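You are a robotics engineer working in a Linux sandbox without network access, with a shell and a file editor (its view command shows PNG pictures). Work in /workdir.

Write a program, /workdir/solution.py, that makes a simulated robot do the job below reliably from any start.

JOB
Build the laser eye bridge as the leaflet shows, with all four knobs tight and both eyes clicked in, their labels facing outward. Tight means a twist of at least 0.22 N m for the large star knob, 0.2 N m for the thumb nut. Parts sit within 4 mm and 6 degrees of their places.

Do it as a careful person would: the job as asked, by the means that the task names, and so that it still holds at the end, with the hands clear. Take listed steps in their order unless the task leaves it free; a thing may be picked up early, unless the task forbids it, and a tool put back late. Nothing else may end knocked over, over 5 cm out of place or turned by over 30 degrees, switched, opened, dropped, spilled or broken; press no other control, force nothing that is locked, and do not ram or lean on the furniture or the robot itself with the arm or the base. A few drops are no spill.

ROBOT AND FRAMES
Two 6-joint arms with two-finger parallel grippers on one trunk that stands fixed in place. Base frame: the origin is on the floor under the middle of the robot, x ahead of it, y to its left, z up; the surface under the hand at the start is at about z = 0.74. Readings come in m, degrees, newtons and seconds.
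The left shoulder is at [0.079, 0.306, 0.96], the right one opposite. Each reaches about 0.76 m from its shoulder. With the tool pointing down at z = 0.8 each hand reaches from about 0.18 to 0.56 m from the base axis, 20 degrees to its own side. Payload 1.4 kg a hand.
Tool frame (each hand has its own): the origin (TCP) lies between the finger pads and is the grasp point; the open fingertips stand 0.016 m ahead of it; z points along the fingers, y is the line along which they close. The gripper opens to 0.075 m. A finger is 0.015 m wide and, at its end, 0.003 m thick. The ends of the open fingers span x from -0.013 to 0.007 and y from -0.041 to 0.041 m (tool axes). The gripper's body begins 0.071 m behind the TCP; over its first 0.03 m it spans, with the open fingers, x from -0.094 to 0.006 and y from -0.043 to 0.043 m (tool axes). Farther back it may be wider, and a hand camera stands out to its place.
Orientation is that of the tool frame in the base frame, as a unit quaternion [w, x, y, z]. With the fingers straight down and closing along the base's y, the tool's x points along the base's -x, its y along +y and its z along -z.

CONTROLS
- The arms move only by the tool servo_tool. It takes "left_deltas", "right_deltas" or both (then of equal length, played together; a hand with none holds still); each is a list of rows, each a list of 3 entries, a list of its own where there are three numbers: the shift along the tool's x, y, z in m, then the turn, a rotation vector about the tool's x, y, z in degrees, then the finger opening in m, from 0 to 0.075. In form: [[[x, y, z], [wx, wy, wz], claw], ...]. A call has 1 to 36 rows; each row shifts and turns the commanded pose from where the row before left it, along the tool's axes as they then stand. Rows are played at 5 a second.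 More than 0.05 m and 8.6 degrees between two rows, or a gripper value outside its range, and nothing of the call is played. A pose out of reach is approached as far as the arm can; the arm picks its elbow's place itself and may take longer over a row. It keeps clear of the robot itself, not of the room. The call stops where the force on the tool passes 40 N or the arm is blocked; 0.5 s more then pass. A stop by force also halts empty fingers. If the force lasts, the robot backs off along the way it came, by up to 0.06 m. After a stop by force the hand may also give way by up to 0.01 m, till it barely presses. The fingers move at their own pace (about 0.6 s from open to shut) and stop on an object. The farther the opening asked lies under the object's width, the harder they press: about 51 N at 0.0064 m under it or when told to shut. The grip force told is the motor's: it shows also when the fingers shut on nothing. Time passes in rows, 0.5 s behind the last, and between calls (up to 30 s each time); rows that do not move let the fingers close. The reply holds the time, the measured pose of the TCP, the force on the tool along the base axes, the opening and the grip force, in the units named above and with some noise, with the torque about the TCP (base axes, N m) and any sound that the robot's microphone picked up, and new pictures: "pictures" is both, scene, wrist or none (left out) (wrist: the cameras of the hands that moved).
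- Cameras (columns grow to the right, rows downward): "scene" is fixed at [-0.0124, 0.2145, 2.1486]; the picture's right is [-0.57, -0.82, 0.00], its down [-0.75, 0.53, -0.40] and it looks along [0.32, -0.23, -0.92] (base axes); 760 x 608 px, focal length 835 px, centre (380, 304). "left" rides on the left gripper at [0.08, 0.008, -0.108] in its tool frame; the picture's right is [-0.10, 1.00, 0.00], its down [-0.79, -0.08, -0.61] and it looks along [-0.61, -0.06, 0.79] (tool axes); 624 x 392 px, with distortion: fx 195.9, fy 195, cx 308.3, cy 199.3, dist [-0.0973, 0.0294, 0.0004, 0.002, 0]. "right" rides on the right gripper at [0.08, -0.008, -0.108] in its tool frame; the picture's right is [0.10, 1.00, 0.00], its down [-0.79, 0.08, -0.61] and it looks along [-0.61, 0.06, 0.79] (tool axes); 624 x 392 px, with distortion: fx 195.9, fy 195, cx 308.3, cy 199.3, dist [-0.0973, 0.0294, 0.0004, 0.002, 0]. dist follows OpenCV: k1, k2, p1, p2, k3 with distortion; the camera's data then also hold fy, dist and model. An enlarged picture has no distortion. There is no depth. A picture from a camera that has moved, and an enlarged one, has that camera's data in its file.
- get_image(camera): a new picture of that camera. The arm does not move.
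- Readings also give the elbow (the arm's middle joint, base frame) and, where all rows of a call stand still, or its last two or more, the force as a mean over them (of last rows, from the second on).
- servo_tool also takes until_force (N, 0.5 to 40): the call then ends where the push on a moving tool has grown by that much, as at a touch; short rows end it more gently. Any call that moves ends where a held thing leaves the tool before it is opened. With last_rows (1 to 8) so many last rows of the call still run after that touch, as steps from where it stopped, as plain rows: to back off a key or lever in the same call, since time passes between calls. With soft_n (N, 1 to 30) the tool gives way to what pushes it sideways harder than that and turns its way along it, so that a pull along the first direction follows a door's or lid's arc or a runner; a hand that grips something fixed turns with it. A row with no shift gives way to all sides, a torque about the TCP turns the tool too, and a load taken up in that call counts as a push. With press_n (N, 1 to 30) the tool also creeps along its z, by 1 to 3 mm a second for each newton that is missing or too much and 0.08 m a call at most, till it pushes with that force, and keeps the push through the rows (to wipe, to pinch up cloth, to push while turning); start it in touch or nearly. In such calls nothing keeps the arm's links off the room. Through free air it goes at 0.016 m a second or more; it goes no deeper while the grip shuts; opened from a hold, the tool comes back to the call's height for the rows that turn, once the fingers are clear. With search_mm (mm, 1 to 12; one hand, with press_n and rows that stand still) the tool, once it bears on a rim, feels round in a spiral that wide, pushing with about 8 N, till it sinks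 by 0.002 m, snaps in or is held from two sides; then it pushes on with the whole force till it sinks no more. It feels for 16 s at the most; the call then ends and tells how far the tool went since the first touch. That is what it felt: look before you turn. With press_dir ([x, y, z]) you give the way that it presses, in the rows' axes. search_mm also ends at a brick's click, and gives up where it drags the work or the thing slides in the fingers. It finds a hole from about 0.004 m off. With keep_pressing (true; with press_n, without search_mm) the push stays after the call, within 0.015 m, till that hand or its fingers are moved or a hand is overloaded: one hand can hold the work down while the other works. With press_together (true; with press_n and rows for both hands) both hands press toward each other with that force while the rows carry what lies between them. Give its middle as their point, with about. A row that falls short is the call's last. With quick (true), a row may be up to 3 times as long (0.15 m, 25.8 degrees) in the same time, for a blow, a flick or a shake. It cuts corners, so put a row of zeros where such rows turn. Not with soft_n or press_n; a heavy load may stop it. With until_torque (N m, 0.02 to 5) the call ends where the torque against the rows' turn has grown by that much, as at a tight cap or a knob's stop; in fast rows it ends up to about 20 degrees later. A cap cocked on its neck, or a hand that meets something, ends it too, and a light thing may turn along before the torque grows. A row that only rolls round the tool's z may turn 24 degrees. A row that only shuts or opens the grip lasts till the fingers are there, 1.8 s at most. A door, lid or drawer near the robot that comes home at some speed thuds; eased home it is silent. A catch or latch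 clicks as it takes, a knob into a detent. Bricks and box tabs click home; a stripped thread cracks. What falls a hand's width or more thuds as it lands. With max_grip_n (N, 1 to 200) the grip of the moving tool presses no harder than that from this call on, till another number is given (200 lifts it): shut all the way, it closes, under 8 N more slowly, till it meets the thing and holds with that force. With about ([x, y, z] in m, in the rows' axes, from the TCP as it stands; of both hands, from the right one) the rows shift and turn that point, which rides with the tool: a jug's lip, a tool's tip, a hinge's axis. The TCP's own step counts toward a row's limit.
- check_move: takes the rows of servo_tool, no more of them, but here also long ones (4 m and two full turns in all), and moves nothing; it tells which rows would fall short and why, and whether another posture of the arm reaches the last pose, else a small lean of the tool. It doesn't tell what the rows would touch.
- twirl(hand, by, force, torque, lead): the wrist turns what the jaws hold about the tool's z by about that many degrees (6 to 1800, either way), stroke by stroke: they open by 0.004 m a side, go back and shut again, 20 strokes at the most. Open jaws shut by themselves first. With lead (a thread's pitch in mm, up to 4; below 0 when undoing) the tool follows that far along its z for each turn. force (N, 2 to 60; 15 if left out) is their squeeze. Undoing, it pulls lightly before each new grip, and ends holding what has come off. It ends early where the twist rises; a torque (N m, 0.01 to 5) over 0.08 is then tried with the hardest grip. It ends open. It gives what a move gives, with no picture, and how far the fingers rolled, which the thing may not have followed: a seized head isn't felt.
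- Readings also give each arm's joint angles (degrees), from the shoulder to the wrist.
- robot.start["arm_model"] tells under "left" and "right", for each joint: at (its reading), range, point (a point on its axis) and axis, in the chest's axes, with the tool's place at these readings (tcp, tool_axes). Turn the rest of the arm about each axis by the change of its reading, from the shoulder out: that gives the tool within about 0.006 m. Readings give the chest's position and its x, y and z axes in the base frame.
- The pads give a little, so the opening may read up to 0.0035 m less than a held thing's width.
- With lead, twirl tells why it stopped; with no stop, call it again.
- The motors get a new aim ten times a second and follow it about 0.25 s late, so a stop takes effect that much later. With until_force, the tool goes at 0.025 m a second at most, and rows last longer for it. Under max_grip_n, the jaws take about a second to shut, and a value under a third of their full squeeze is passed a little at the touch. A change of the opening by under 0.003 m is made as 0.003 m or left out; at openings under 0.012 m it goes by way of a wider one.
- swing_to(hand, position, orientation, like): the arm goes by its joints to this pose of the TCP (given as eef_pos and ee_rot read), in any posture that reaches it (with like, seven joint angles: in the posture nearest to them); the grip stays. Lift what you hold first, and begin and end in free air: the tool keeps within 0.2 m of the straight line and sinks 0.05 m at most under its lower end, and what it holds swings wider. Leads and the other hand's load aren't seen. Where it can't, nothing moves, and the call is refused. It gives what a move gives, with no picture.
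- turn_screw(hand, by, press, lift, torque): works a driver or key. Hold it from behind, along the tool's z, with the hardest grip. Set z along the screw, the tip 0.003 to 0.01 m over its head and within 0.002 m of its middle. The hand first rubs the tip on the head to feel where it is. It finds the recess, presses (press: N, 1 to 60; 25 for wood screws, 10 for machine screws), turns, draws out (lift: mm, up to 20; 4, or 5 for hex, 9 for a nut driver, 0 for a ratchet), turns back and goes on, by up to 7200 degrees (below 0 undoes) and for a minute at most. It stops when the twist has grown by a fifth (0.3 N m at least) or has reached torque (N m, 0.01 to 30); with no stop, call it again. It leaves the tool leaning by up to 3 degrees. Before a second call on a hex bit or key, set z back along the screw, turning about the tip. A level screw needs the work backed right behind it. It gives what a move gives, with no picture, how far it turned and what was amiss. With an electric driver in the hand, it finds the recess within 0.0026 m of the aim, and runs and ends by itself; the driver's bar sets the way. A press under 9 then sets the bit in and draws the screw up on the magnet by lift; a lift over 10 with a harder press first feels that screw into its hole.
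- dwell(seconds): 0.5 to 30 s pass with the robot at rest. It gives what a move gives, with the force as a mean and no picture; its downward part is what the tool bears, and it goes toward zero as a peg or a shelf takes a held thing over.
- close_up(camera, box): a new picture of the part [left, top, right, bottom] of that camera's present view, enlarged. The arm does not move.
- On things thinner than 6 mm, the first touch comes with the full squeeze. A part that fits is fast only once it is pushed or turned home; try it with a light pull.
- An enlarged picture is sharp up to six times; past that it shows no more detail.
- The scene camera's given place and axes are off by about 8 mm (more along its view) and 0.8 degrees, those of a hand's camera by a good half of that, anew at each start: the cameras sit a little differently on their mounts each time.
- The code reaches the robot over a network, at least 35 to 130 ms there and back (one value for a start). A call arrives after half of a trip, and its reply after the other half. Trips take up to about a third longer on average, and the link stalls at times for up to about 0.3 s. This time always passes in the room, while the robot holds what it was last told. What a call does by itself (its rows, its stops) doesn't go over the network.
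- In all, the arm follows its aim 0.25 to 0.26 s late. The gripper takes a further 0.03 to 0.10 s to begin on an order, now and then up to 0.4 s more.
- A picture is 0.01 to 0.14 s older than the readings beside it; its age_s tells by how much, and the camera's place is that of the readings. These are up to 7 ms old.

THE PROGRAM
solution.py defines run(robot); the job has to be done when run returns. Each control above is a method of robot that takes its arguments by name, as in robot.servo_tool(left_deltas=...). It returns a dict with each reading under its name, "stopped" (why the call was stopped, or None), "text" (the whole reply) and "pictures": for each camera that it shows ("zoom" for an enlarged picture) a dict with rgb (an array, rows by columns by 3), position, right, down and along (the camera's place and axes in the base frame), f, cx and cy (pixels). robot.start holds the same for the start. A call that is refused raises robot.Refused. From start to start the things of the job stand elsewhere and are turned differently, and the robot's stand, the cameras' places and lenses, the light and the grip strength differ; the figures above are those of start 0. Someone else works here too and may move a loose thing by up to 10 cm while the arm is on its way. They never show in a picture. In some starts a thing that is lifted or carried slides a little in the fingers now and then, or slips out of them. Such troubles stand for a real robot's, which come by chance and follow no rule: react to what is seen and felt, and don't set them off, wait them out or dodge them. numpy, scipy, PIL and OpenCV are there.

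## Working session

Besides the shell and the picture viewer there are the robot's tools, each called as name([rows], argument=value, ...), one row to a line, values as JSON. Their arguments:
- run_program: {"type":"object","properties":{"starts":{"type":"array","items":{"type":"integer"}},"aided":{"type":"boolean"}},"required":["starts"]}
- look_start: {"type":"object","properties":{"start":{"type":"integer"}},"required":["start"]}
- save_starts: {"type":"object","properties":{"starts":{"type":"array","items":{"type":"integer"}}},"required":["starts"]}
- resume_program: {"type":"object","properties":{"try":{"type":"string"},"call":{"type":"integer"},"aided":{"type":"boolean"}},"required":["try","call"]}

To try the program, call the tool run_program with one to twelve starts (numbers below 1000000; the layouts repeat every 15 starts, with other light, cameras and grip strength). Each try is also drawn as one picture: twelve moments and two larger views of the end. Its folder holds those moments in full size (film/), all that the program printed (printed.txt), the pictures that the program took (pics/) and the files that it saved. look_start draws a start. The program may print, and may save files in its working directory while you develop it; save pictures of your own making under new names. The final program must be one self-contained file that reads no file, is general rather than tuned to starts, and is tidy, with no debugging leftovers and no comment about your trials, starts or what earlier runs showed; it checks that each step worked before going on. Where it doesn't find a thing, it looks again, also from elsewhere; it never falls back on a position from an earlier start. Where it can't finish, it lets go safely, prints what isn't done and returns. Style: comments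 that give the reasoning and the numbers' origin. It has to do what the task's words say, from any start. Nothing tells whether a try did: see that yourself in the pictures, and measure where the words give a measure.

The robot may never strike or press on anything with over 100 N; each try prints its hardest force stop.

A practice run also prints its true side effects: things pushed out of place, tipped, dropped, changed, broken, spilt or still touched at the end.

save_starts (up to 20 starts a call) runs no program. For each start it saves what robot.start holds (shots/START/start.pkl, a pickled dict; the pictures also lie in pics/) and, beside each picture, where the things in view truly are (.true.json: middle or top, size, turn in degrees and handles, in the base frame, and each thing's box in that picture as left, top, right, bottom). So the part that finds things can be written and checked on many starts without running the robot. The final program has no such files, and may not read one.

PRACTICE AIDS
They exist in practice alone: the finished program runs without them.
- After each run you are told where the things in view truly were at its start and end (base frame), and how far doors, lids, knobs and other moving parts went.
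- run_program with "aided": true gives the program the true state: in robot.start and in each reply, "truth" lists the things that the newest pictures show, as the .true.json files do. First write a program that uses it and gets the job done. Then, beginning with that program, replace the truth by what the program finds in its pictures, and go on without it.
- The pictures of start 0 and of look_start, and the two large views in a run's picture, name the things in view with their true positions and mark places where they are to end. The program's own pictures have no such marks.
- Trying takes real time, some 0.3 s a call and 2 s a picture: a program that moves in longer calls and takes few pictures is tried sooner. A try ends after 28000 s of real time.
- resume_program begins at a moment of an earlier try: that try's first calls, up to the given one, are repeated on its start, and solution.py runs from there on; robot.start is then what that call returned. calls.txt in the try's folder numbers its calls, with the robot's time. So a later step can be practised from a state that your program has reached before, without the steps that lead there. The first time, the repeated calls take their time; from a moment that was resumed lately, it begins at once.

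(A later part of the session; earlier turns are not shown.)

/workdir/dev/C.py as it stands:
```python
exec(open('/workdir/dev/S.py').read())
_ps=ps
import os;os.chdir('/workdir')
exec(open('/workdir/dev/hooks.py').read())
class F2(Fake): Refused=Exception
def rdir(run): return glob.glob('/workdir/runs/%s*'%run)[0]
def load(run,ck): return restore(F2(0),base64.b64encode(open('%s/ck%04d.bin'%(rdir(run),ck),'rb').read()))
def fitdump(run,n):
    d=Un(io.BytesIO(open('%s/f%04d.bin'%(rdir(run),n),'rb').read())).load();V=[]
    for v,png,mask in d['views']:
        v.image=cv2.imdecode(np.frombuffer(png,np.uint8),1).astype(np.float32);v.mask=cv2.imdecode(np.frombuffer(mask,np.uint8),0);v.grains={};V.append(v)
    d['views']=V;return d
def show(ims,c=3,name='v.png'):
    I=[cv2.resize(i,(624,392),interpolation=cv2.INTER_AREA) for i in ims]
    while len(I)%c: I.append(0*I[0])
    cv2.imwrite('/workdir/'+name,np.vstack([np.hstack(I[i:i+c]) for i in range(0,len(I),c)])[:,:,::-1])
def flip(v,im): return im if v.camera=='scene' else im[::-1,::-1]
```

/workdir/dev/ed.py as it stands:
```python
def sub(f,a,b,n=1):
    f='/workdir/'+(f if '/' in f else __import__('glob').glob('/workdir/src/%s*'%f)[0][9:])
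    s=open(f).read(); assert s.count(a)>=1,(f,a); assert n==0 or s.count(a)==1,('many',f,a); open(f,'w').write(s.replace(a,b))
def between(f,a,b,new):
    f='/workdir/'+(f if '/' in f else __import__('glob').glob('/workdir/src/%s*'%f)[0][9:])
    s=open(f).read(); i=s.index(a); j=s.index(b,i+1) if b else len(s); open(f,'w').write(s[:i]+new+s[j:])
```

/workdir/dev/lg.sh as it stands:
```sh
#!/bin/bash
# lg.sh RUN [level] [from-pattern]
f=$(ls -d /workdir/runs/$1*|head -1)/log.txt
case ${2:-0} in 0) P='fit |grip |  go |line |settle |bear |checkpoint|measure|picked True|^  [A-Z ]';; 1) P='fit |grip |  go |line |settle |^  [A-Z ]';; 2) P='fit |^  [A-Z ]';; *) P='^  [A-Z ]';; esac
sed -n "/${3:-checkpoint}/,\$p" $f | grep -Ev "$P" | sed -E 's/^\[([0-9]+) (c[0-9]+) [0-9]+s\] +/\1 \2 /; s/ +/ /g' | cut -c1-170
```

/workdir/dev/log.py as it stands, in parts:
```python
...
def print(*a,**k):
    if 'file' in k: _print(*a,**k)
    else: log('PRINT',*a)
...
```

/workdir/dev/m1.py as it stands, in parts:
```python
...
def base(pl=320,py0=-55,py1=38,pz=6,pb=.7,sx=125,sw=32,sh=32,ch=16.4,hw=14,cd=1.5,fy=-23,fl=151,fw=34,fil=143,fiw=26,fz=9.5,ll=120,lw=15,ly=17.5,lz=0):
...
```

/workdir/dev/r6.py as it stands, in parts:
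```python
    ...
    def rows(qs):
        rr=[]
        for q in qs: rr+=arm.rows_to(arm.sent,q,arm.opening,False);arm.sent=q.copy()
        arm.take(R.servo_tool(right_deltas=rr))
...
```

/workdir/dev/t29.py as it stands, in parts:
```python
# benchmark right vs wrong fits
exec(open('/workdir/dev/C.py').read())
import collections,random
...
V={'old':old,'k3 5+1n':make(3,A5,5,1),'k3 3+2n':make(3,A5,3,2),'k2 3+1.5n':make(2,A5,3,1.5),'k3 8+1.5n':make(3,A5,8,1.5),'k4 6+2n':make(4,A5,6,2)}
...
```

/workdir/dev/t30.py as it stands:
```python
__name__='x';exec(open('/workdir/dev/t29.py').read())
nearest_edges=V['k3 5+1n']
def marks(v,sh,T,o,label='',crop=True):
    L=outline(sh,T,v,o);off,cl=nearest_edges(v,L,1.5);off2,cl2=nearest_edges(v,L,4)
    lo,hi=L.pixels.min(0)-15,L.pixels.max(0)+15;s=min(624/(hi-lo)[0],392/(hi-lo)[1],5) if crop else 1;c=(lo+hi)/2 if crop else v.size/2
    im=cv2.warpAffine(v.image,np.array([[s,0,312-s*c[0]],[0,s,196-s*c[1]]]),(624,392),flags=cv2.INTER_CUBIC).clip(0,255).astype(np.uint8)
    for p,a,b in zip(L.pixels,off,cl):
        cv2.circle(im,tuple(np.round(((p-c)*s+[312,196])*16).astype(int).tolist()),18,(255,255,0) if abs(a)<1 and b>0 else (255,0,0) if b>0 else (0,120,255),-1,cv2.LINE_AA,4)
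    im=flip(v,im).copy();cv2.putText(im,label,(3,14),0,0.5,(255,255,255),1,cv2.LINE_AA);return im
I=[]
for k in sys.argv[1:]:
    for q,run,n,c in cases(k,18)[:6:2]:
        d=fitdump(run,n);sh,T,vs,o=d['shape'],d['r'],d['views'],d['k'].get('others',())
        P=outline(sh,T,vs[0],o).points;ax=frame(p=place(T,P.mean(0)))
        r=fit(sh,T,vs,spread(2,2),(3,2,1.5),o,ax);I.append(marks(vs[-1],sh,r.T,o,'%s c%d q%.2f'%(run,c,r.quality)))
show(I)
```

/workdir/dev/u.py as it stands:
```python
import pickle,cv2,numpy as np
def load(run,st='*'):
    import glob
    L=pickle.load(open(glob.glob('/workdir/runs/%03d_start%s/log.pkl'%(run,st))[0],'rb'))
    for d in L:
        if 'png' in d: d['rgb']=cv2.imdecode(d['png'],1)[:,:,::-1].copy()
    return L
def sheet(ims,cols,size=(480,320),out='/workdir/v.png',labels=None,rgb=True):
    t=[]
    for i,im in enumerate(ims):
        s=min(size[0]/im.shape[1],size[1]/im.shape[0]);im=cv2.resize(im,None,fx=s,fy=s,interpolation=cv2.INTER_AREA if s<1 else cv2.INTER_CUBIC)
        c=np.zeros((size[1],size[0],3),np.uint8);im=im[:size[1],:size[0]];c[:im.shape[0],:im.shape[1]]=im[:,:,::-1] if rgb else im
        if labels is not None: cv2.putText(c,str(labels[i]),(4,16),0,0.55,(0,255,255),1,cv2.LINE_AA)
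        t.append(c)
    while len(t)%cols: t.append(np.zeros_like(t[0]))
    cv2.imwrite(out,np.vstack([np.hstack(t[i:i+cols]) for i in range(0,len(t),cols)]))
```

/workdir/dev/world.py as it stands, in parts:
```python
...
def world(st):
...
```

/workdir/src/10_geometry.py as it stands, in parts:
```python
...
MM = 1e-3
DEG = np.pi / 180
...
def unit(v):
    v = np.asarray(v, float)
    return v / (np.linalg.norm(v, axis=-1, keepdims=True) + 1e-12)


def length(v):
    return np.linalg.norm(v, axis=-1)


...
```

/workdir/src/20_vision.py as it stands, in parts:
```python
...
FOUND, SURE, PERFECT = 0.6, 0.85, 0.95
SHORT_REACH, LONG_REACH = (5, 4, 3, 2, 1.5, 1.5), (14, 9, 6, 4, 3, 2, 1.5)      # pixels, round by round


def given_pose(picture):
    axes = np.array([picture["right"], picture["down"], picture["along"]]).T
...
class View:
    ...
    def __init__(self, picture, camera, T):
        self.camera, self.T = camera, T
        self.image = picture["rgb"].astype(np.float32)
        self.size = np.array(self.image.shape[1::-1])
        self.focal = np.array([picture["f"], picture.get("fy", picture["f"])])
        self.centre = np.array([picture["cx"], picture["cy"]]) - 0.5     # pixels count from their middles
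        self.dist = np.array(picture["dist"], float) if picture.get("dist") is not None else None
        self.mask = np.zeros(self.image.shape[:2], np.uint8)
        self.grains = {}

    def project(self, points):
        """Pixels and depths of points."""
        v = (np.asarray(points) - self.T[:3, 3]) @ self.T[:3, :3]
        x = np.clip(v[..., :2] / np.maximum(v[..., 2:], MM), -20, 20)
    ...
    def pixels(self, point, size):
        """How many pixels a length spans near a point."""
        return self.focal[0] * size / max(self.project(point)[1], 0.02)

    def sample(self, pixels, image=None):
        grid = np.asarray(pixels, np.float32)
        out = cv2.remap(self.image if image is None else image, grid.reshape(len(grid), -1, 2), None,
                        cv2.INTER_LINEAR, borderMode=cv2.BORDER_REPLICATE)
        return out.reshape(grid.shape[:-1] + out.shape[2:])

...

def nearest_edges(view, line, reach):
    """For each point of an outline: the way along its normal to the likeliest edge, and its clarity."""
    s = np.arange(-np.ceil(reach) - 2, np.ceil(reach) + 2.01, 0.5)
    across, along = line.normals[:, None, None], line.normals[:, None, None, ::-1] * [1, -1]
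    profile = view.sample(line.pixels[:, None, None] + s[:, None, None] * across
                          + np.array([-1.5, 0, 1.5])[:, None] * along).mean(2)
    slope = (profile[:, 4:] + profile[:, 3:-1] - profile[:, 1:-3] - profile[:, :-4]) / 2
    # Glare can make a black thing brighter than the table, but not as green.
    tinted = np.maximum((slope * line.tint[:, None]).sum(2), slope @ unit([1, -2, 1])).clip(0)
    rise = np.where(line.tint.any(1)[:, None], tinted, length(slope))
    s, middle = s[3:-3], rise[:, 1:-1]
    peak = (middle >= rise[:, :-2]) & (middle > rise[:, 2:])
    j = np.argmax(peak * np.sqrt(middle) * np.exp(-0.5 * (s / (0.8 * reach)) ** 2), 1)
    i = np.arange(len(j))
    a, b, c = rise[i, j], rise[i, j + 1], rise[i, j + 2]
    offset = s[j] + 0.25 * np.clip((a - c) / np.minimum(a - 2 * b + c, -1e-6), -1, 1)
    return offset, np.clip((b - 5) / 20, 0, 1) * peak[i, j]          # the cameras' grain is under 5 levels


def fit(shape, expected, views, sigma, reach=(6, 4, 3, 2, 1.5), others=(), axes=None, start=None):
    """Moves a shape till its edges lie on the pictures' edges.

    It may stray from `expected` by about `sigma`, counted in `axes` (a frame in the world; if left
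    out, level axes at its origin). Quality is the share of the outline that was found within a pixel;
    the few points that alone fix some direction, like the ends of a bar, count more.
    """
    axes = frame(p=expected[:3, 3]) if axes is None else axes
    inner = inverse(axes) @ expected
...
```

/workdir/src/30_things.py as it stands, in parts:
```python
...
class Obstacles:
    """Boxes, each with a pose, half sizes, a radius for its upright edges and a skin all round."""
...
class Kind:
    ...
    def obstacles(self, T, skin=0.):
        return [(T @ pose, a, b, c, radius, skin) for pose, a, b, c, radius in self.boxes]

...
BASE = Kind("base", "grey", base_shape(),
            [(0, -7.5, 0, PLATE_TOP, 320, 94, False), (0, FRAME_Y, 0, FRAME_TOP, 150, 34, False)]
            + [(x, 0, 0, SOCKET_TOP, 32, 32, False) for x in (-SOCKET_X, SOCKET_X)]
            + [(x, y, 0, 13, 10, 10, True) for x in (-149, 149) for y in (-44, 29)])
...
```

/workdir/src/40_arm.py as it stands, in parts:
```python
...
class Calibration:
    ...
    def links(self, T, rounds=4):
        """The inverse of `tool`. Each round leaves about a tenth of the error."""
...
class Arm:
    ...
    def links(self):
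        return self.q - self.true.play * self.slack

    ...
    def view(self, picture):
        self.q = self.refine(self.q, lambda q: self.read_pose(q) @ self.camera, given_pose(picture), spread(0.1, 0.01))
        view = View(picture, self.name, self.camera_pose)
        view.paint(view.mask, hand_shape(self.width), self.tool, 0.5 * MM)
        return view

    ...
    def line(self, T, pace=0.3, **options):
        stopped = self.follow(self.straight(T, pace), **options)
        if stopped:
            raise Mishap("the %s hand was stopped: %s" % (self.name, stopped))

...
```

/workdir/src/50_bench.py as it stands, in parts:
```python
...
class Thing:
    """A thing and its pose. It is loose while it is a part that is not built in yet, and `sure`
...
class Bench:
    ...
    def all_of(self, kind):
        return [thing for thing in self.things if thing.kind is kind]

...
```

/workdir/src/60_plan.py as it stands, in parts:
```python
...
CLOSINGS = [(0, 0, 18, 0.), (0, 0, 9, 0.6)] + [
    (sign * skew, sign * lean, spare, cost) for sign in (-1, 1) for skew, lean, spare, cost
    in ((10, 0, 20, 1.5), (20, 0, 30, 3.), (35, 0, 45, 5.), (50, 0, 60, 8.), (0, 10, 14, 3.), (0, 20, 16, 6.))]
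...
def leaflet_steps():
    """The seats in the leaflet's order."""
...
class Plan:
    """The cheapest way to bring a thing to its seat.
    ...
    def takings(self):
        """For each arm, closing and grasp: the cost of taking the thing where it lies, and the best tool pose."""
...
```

```bash
cd /workdir; cp -r src src_ctx9; cat > /tmp/e.py <<'EOF'
exec(open('/workdir/dev/ed.py').read())
between('20','def nearest_edges','def fit(','''def nearest_edges(view, line, reach):
    """For each point of an outline: the way along its normal to the likeliest edge, and its clarity."""
    s = np.arange(-np.ceil(reach) - 2, np.ceil(reach) + 2.01, 0.5)
    across, along = line.normals[:, None, None], line.normals[:, None, None, ::-1] * [1, -1]
    profile = view.sample(line.pixels[:, None, None] + s[:, None, None] * across
                          + np.linspace(-3, 3, 5)[:, None] * along).mean(2)
    slope = (profile[:, 4:] + profile[:, 3:-1] - profile[:, 1:-3] - profile[:, :-4]) / 2
    change = slope @ COLOUR_AXES
    # Glare can make a black thing brighter than the table, but not as green.
    rise = length(change) * (((slope * line.tint[:, None]).sum(2) >= 0) | (change[..., 1] > 2.5))
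    s, middle = s[3:-3], rise[:, 1:-1]
    peak = (middle >= rise[:, :-2]) & (middle > rise[:, 2:])
    j = np.argmax(peak * np.sqrt(middle) * np.exp(-0.5 * (s / (0.8 * reach)) ** 2), 1)
    i = np.arange(len(j))
    a, b, c = rise[i, j], rise[i, j + 1], rise[i, j + 2]
    offset = s[j] + 0.25 * np.clip((a - c) / np.minimum(a - 2 * b + c, -1e-6), -1, 1)
    return offset, np.clip((b - 5 - view.noise) / 20, 0, 1) * peak[i, j]


''')
sub('20','''      # pixels, round by round
''','''      # pixels, round by round
# Brightness, "less green" and "redder than blue". The cameras' grain is almost all in the first.
COLOUR_AXES = (unit([[1, 1, 1], [1, -2, 1], [1, 0, -1]]) * [[1], [3], [3]]).T
''')
sub('20','''        self.grains = {}

''','''        self.grains = {}
        smooth = cv2.blur(self.image, (2, 3))[::3]
        self.noise = np.median(length(smooth[:, 2::3] - smooth[:, :-2:3]))     # most of a picture is plain

''')
sub('dev/C.py','v.grains={};V.append(v)','v.grains={};b=cv2.blur(v.image,(2,3))[::3];v.noise=np.median(length(b[:,2::3]-b[:,:-2:3]));V.append(v)')
EOF
python /tmp/e.py; sed -i "s/^V={.*/V={'new':old}/" dev/t29.py; sed -i "s/^nearest_edges=V.*//" dev/t30.py;  (python dev/t29.py post spacer "thumb nut" > /tmp/a.txt &  python dev/t29.py "laser eye" "star knob" seat > /tmp/b.txt; wait); cat /tmp/a.txt /tmp/b.txt; sed -n '/^JOINT_LOW/,/^def gravity/p;/^def room/,/^$/p' src/10_geometry.py | head -90; dev/lg.sh 034_start34 3 "c49[0-9] " | head -22
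```

```text
post       new        right [0.58 0.62 0.76] wrong [0.49 0.66 0.82] gap [-0.07  0.05  0.23]
spacer     new        right [0.85 0.87 0.99] wrong [0.32 0.45 0.6 ] gap [0.27 0.48 0.64]
thumb nut  new        right [0.64 0.7  0.83] wrong [0.3  0.44 0.61] gap [0.16 0.38 0.53]
laser eye  new        right [0.48 0.68 0.89] wrong [0.55 0.67 0.78] gap [-0.3   0.08  0.35]
star knob  new        right [0.59 0.65 0.83] wrong [0.35 0.5  0.64] gap [0.06 0.23 0.4 ]
seat       new        right [0.47 0.54 0.64] wrong [0.39 0.64 0.88] gap [-0.19  0.11  0.28]
JOINT_LOW = np.array([-110, -60, 12 + ELBOW_STRAIGHT / DEG, -84, -84, -114]) * DEG
JOINT_HIGH = np.array([110, 114, 138, 84, 84, 114]) * DEG


def chain(q):
    """Elbow, forearm's end, wrist frame and tool frame, seen from the shoulder."""
    a, b, c = q[..., 1], q[..., 1] + q[..., 2], q[..., 1] + q[..., 2] + q[..., 3]
    out = np.stack([np.cos(q[..., 0]), np.sin(q[..., 0]), 0 * a], -1)

    def step(r, z):
        return out * r[..., None] + UP * z[..., None]

    elbow = step(SHOULDER_OUT + UPPER_ARM * np.sin(a), UPPER_ARM * np.cos(a))
    end = elbow + step(FOREARM * np.sin(b) - ELBOW_OUT * np.cos(b), FOREARM * np.cos(b) + ELBOW_OUT * np.sin(b))
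    wrist = frame(p=end + step(WRIST * np.sin(c), WRIST * np.cos(c))) @ turn(2, q[..., 0]) @ turn(1, c)
    return elbow, end, wrist, wrist @ turn(0, q[..., 4]) @ turn(2, q[..., 5]) @ frame(p=WRIST_TO_TCP)


def joints_for(T):
    """Inverse of `chain`, elbow up. Out of reach, the elbow comes out straight."""
    R = T[..., :3, :3]
    w = T[..., :3, 3] - R @ WRIST_TO_TCP
    heading = np.arctan2(w[..., 1], w[..., 0])
    M = turn(2, -heading)[..., :3, :3] @ R
    pitch = np.arctan2(M[..., 0, 2], M[..., 2, 2]) % (2 * np.pi)
    r = np.hypot(w[..., 0], w[..., 1]) - SHOULDER_OUT - WRIST * np.sin(pitch)
    z = w[..., 2] - WRIST * np.cos(pitch)
    a, b = UPPER_ARM, np.hypot(FOREARM, ELBOW_OUT)
    bend = np.arccos(np.clip((r * r + z * z - a * a - b * b) / (2 * a * b), -1, 1))
    lift = np.arctan2(r, z) - np.arctan2(b * np.sin(bend), a + b * np.cos(bend))
    elbow = bend + ELBOW_STRAIGHT
    return np.stack([heading, lift, elbow, pitch - lift - elbow, -np.arcsin(np.clip(M[..., 1, 2], -1, 1)),
                     np.arctan2(M[..., 1, 0], M[..., 1, 1])], -1)


def room(q):
def room(q):
    """How far the tightest joint is from its limit; negative beyond it."""
    """How far the tightest joint is from its limit; negative beyond it."""
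    return np.minimum(q - JOINT_LOW, JOINT_HIGH - q).min(-1)
    return np.minimum(q - JOINT_LOW, JOINT_HIGH - q).min(-1)



def gravity_load(q):
944 c490 grip 51.9 -> 51.7 0.1 moved [-1.50 0.54 -3.89 | 0.13 0.37 -0.00]
944 c490 go left [-19. 72. 34. 59. 19. 22.] err [ 0.5 1.1 -0.5 -0.12 -0.24 0.43] 14s
944 c491 fit star knob q 0.94 n 225 [2.09 -1.62 1.33 | 0.03 0.47 -0.48] pic 265
946 c492 line err [-0.29 -2.49 2.77 | -0.49 -0.54 -0.10] F [-3.9, 1.3, 0.6] sag [-0.41 -0.68 2.84 -1.36 0.21 -0.22]
946 c493 fit star knob q 0.89 n 191 [3.39 -0.74 2.17 | 0.17 0.31 0.14] pic 266
948 c494 line err [3.32 -3.11 8.09 | -0.48 -1.52 -0.10] F [7.9, -2.2, 1.3] sag [-0.56 -1.32 4.86 -3. 0.2 -0.25]
950 c496 settle [3.32 -3.11 8.09 | -0.48 -1.52 -0.10] -> [-1.57 0.43 1.04 | 0.23 -0.83 0.02] True 2
950 c497 fit star knob q 0.89 n 219 [4.76 -0.82 4.58 | 0.11 0.08 -0.17] pic 267
952 c498 grip 0.0 -> 37.2 54.8 moved [-1.23 0.43 -1.53 | -0.05 0.19 -0.01]
952 c498 PRINT Step not done, as a pose is out of reach; trying again.
954 c499 PRINT Step not done, as a pose is out of reach; trying again.
956 c500 PRINT Step not done, as a pose is out of reach; trying again.
957 c501 PRINT Step not done, as a pose is out of reach; trying again.
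959 c502 PRINT Step not done, as a pose is out of reach; trying again.
961 c503 PRINT Step not done, as a pose is out of reach; trying again.
962 c504 PRINT Step not done, as a pose is out of reach; trying again.
964 c505 PRINT Step not done, as a pose is out of reach; trying again.
966 c506 PRINT Step not done, as a pose is out of reach; trying again.
967 c507 PRINT Step not done, as a pose is out of reach; trying again.
969 c508 PRINT Step not done, as a pose is out of reach; trying again.
971 c509 PRINT Step not done, as a pose is out of reach; trying again.
972 c510 PRINT Step not done, as a pose is out of reach; trying again.
```

```bash
cd /workdir; cat dev/t7.py dev/world.py; python - <<'EOF'
import pickle
s=pickle.load(open('/workdir/shots/0/start.pkl','rb'));print(s['arm_model']['left']['range'])
EOF
grep -n "ELBOW_STRAIGHT =\|^UPPER_ARM\|WRIST_TO_TCP =\|SHOULDER_OUT" src/10_geometry.py | head -4
```

```text
exec(open('/workdir/dev/world.py').read())
def desc(arm,tool):
    q=arm.true.links(tool);return '%s t%2.0f q%s'%(arm.name[0],np.arccos(-tool[2,2])/DEG,np.round(q/DEG).astype(int).tolist())
V=len(sys.argv)==2
for st in map(int,sys.argv[1:]):
    b=world(st);base=b.all_of(BASE)[0].T;line=[];t0=time.time()
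    for seat in leaflet_steps():
        opts=[]
        for th in b.all_of(seat.kind):
            if th.loose:
                p=Plan(b,th,seat);opts.append((p.pick(),th,p))
        c,th,p=min(opts,key=lambda o:o[0].cost)
        hops=0;c0=c.cost;j3=[]
        while np.isfinite(c.cost):
            arm=c.arm;arm.in_hand=inverse(c.tool)@th.T
            loc=inverse(th.T)@c.tool;sk=None
            # unskew
            G=(th.kind.copies[:,None]@th.kind.grasps).reshape(-1,4,4);W=np.tile(th.kind.widths,len(th.kind.copies))
            d=length((G@frame(p=PINCH))[:,:3,3]-place(loc,PINCH))*1000+length((G[:,:3,:3]-loc[:3,:3]).reshape(-1,9))+50*abs(G[:,:3,2]@th.T[2,:3]-c.tool[2,2]);j=d.argmin()
            sk=np.arccos(min(1,G[j,:3,1]@loc[:3,1]))/DEG
            arm.in_hand=inverse(G[j]);arm.width=W[j]
            try: i,T=p.put(arm,sk>11)
            except Mishap as e: print(e);c0=np.inf;break
            if V: print('  %-10s %.1f at %s pin %s w%.0f sk%.0f %s -> %s up%s %s'%(th.kind.name[:10],c.cost,(th.middle[:2]/MM).round(),(place(G[j],PINCH)/MM).round(),W[j]/MM,sk,desc(arm,c.tool),(place(T,th.kind.middle)[:2]/MM).round(),T[2,:3].round(),desc(arm,T@G[j])))
            j3.append('%d>%d'%(arm.true.links(c.tool)[2]/DEG,arm.true.links(T@G[j])[2]/DEG))
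            th.T=T;hops+=1;arm.width=OPEN
            if i==0 or hops>4: break
            p=Plan(b,th,seat);c=p.pick()
        th.T=base@seat.local;th.loose=False
        line.append('%s %.0f[%s]'%(th.kind.name.split()[-1],c0,' '.join(j3)))
    print(st,'yb %.2f'%base[1,3],' '.join(line),'%.0fs'%(time.time()-t0),flush=True)
exec(open('/workdir/dev/S.py').read())
KN={'cross bar':BAR,'bridge post':POST,'height spacer':SPACER,'sensor hanger':HANGER,'reflector strip':STRIP,'large star knob':STAR_KNOB,'thumb nut':THUMB_NUT,'laser eye':EYE}
class Fake2(Fake):
    def get_image(s,camera): return s.start
    def close_up(s,camera,box): return {'pictures':{'zoom':s.start['pictures'][camera]}}
def world(st):
    b=Bench(Fake2(st));tr=truth(st)
    for t in tr:
        k=KN.get(t['name'])
        if not k: continue
        T=frame(p=t['centre'])@turn(2,t['yaw']*DEG)@turn(0,t['tilt']*DEG)@frame(p=-(k.corners.min(0)+k.corners.max(0))/2)
        if k is not POST: T=k.resting(T,place(T,k.middle))
        b.things.append(Thing(k,T))
    py=np.mean([t.T[1,3] for t in b.all_of(POST)])
    b.things.append(Thing(RACK,shift(.63,py,TABLE)@turn(2,-90*DEG)))
    b.things.append(Thing(BASE,shift(.51,py-.29,TABLE)@turn(2,-90*DEG)))
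    fn='/tmp/leaf%d.pkl'%st
    try: L=pickle.load(open(fn,'rb'))
    except Exception:
        w=b.look(b.scene);tb=TableMap(w,w.mask);s=Survey(b);L=None
        for bl in tb.blobs(np.zeros_like(w.mask)):
            if len(bl.points)*CELL**2>.03:
                f=locate(LEAFLET.shape,s.leaflet_poses(bl),[w],.06,spread([15,15,2],[.4,.4,10]))
                if L is None or f.quality>L[0]: L=(f.quality,f.T)
        pickle.dump(L,open(fn,'wb'))
    if L and L[0]>.5: b.things.append(Thing(LEAFLET,L[1]))
    else: print('no leaflet',st,L and L[0])
    for a in b.arms: a.q=a.aim=a.home.copy()
    b.unknown=[]
    return b
[[-148.0, 173.0], [-88.0, 118.0], [0.0, 0.0], [2.0, 175.0], [-88.0, 88.0], [2.0, 178.0], [-118.0, 118.0]]
110:SHOULDER_OUT, UPPER_ARM, FOREARM, ELBOW_OUT, WRIST = 0.02, 0.264, 0.245, 0.06, 0.074
111:WRIST_TO_TCP = np.array([0.044, 0., 0.1663])
112:ELBOW_STRAIGHT = np.arctan2(ELBOW_OUT, FOREARM)
128:    elbow = step(SHOULDER_OUT + UPPER_ARM * np.sin(a), UPPER_ARM * np.cos(a))
```

```bash
cd /workdir; cat > dev/t31.py <<'EOF'
exec(open('/workdir/dev/world.py').read())
def best(b,th,seat):
    p=Plan.__new__(Plan);p.bench,p.thing,p.kind=b,th,th.kind;p.obstacles=Obstacles(b.obstacles([th]).rows[1:])
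    c,T=p.takings();i=np.unravel_index(c.argmin(),c.shape);q=b.arms[i[0]].true.links(T[i])/DEG
    return c[i],'%.1f(%s t%.0f J3 %.0f J5 %.0f sk%s)'%(c[i],'LR'[i[0]],np.arccos(-T[i][2,2])/DEG,q[2],q[4],CLOSINGS[i[1]][:2]) if np.isfinite(c[i]) else 'inf'
for st in map(int,sys.argv[1:]):
    b=world(st);base=b.all_of(BASE)[0].T;S=leaflet_steps();parts=[t for t in b.things if t.loose]
    now={id(t):best(b,t,None) for t in parts}
    for i,seat in enumerate(S):
        if i==13 or S[i+1].kind is not seat.kind:
            for t in parts:
                if t.kind is seat.kind:
                    l=best(b,t,None)
                    if l[0]>4.5: print(st,'yb%.0f'%(base[1,3]/MM),t.kind.name,(t.middle[:2]/MM).round(),'now',now[id(t)][1],'later',l[1],flush=True)
            b.things=[t for t in b.things if not(t.loose and t.kind is seat.kind)]
        n=Thing(seat.kind,base@seat.local);n.loose=False;b.things.append(n)
EOF
(python dev/t31.py 0 1 2 3 4 5 6 7 > /tmp/a.txt & python dev/t31.py 8 9 10 11 12 13 14 > /tmp/b.txt; wait); cat /tmp/a.txt /tmp/b.txt
```

```text
Still running in the background as job /tmp/bash_jobs.1000/0b3d46cb1caf (pid 2751).
```

```bash
cd /workdir; cat /tmp/a.txt /tmp/b.txt; top -bn1 | head -12
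```

```text
1 yb0 spacer [734. 270.] now inf later 7.4(L t51 J3 41 J5 -23 sk(0, 10))
2 yb0 hanger [ 570. -126.] now 0.5(R t30 J3 79 J5 -8 sk(0, 0)) later 6.0(R t15 J3 40 J5 -4 sk(0, 0))
3 yb50 hanger [ 739. -184.] now 4.8(R t65 J3 53 J5 -36 sk(-10, 0)) later 4.8(R t65 J3 53 J5 -36 sk(-10, 0))
4 yb0 star knob [567.  81.] now 0.9(L t35 J3 74 J5 -22 sk(0, 0)) later 11.0(L t36 J3 30 J5 36 sk(0, 10))
8 yb100 laser eye [ 762. -323.] now 6.2(R t50 J3 38 J5 -7 sk(-10, 0)) later 6.2(R t50 J3 38 J5 -7 sk(-10, 0))
9 yb100 star knob [566. 144.] now 1.3(L t40 J3 97 J5 7 sk(0, 0)) later 9.3(L t56 J3 38 J5 56 sk(0, 10))
no leaflet 10 0.4827586206896552
11 yb-50 hanger [ 574. -191.] now 0.6(R t30 J3 84 J5 -5 sk(0, 0)) later 5.9(R t11 J3 53 J5 -8 sk(0, -10))
12 yb100 star knob [559. 234.] now 1.5(L t25 J3 82 J5 -12 sk(0, 0)) later 5.9(L t15 J3 45 J5 15 sk(0, 0))
13 yb0 reflector strip [ 625. -472.] now 4.8(R t50 J3 59 J5 46 sk(10, 0)) later 4.8(R t50 J3 59 J5 46 sk(10, 0))
top - 09:08:49 up  3:05,  0 users,  load average: 3.43, 3.05, 1.78
Tasks: 85 total, 3 running, 82 sleep, 0 d-sleep, 0 stopped, 0 zombie
%Cpu(s): 78.6 us, 21.4 sy,  0.0 ni,  0.0 id,  0.0 wa,  0.0 hi,  0.0 si,  0.0 st 
MiB Mem :   3984.7 total,   3258.5 free,    655.1 used,    310.8 buff/cache     
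MiB Swap:      0.0 total,      0.0 free,      0.0 used.   3329.7 avail Mem 

  PID USER      PR  NI    VIRT    RES    SHR S  %CPU  %MEM     TIME+ COMMAND
 2756 agent     20   0  599816 223312  54456 R 112.3   5.5   9:41.30 python3.13
 2755 agent     20   0  563708 186592  54356 R  87.9   4.6   9:25.83 python3.13
 1341 643       20   0    7676   1112    988 S   4.9   0.0   0:00.84 memfd:sea+
    1 root      10 -10   65836  13344   9968 S   0.0   0.3   0:46.00 process_a+
    2 root      20   0       0      0      0 S   0.0   0.0   0:00.00 kthreadd
```

```bash
cd /workdir; echo 'export OMP_NUM_THREADS=1 OPENBLAS_NUM_THREADS=1' >> ~/.bashrc; sed -i '1i import os;os.environ["OMP_NUM_THREADS"]=os.environ["OPENBLAS_NUM_THREADS"]="1"' dev/S.py; tail -3 /tmp/a.txt /tmp/b.txt; for r in 30 36; do n=$(grep -n "snap" runs/034_start$r/log.txt | head -1 | cut -d: -f1); sed -n "$((n-16)),$((n+12))p" runs/034_start$r/log.txt | grep -v "fit \|SOUND" | sed -E 's/^\[([0-9]+) (c[0-9]+) [0-9]+s\] +/\2 /; s/ +/ /g' | cut -c1-150; done
```

```text
c1161 votes laser eye [ 1. -1. -2. 0.] 1.16/0.40 0.09/0.15 -1.16/0.40 0.09/0.15 pic 651
c1161 measure: part-home [-0.62 0.65 22.66 | -0.02 -0.67 0.53] depth 19.1 seat-nominal [1.02 -0.42 0.72 | -0.13 0.09 0.32]
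c1162 line False err [2.49 -0.14 0.93 | 0.13 -0.51 -0.39] F [-4.0, -1.5, -0.5] sag [-0.01 -0.25 -0.01 -0.24 -0.08 -0.15]
c1165 votes laser eye [ 1. -1. -2. 0.] 1.19/0.40 0.01/0.15 -1.19/0.40 0.01/0.15 pic 656
c1165 measure: part-home [-1.19 0.04 11.43 | -0.64 0.96 0.87] depth 19.1 seat-nominal [0.82 -0.02 0.84 | -0.05 0.03 0.30]
c1166 line False err [0.52 -0.13 -4.05 | 0.15 -0.20 -0.15] F [0.5, 0.9, 5.6] sag [-0.01 -0.25 -0.01 -0.24 -0.08 -0.15]
c1167 bear 3.0 err [-0.48 -0.03 0.43 | -0.04 0.07 0.26] F [3.1, 1.8, 1.6] tw -0.04 w 39.2 
c1168 bear 6.0 err [-1.02 -0.34 0.28 | -0.12 0.20 0.24] F [-1.2, -0.8, 3.9] tw 0.04 w 39.2 
c1169 bear 9.0 err [-1.38 -0.18 -0.23 | -0.05 0.32 0.28] F [1.9, 0.9, 9.6] tw 0.07 w 39.2 
c1170 bear 12.0 err [-1.72 -0.37 -0.72 | -0.12 0.45 0.30] F [-0.6, 0.1, 10.0] tw 0.03 w 39.2 
c1171 bear 15.0 err [-2.47 -0.77 -1.98 | -0.13 0.48 0.29] F [1.5, 0.1, 14.9] tw 0.03 w 39.2 
c1172 bear 18.0 err [-3.46 -1.02 -2.28 | -0.20 0.73 0.34] F [0.7, -0.4, 16.8] tw -0.03 w 39.2 
c1173 EXTRA {'heard': 'snap'}
c1173 bear 21.0 err [-4.70 -1.69 -3.96 | -0.33 0.92 0.38] F [-1.1, 0.1, 19.9] tw -0.02 w 39.2 
c1174 bear 24.0 err [-6.19 -2.49 -6.76 | -0.64 1.57 0.35] F [-2.0, -1.1, 20.9] tw 0.06 w 39.2 
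c1175 bear 27.0 err [-7.08 -2.60 -10.15 | -0.80 2.15 0.41] F [-1.3, -1.1, 23.3] tw 0.02 w 39.2 
c1176 bear 30.0 err [-7.42 -2.80 -10.48 | -0.85 2.25 0.38] F [-1.2, -0.6, 25.4] tw 0.06 w 39.2 
c1177 bear 33.0 err [-7.82 -3.13 -10.95 | -0.91 2.40 0.36] F [-1.2, -1.1, 28.1] tw 0.07 w 39.2 
c1178 bear 36.0 err [-8.19 -3.36 -11.21 | -0.96 2.49 0.37] F [0.5, 0.9, 32.9] tw 0.05 w 39.2 
Traceback (most recent call last):
 File "solution.py", line 2586, in run
 for seat in job.seats[:UPTO]: job.fill(seat)
 ~~~~~~~~^^^^^^
 File "solution.py", line 2385, in fill
c1344 votes laser eye [ 1. -1. -2. 0.] 1.24/0.40 0.08/0.15 -1.24/0.40 0.08/0.15 pic 689
c1344 measure: part-home [-0.63 1.04 22.94 | -0.43 -1.60 -0.01] depth 19.1 seat-nominal [0.59 -0.44 0.33 | -0.06 0.12 -0.12]
c1345 line False err [2.13 -0.74 1.82 | 0.19 -0.44 -0.16] F [-4.1, -2.1, -1.0] sag [-0.01 -0.04 -0.11 -0.22 0.11 -0.02]
c1348 votes laser eye [ 1. -1. -2. 0.] 1.24/0.40 0.03/0.15 -1.24/0.40 0.03/0.15 pic 694
c1348 measure: part-home [-1.01 -0.43 11.71 | -1.56 0.78 0.29] depth 19.1 seat-nominal [0.40 0.29 0.51 | 0.01 0.14 -0.08]
c1349 line False err [0.59 -0.20 -4.52 | 0.10 0.12 0.06] F [3.7, 2.5, 2.8] sag [-0.01 -0.04 -0.11 -0.22 0.11 -0.02]
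c1350 bear 3.0 err [-0.61 -0.31 -0.23 | -0.04 0.11 -0.05] F [2.2, 1.3, 1.0] tw -0.01 w 39.1 
c1351 bear 6.0 err [-1.24 -0.49 -0.65 | -0.14 0.25 -0.00] F [-1.9, -0.8, 4.1] tw 0.04 w 39.1 
c1352 bear 9.0 err [-1.60 -0.68 -1.08 | -0.22 0.34 -0.01] F [0.2, 0.5, 7.7] tw 0.02 w 39.1 
c1353 bear 12.0 err [-2.05 -0.85 -2.13 | -0.31 0.52 0.05] F [-0.7, 0.0, 10.6] tw 0.03 w 39.1 
c1354 bear 15.0 err [-2.56 -0.91 -2.60 | -0.37 0.74 0.12] F [0.0, 1.2, 15.5] tw 0.0 w 39.1 
c1355 bear 18.0 err [-3.68 -1.55 -3.63 | -0.57 1.08 0.13] F [-0.5, -0.2, 17.0] tw -0.03 w 39.1 
c1356 EXTRA {'heard': 'snap'}
c1356 bear 21.0 err [-5.48 -2.46 -6.52 | -0.71 1.36 0.18] F [1.4, 1.0, 19.2] tw -0.04 w 39.1 
c1357 bear 24.0 err [-6.19 -2.85 -7.12 | -0.79 1.51 0.17] F [0.3, -0.6, 22.4] tw 0.0 w 39.1 
c1358 bear 27.0 err [-6.99 -3.80 -11.98 | -1.22 2.23 0.14] F [-0.4, -0.6, 23.7] tw 0.03 w 39.1 
c1359 bear 30.0 err [-7.44 -3.72 -12.33 | -1.19 2.15 0.19] F [2.4, 0.4, 25.7] tw -0.01 w 39.1 
c1360 bear 33.0 err [-7.78 -4.12 -12.82 | -1.22 2.20 0.17] F [2.0, 0.8, 30.2] tw -0.01 w 39.1 
Traceback (most recent call last):
 File "solution.py", line 2586, in run
 for seat in job.seats[:UPTO]: job.fill(seat)
 ~~~~~~~~^^^^^^
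 File "solution.py", line 2385, in fill
 self.advance(seat)tail: option used in invalid context -- 3
```

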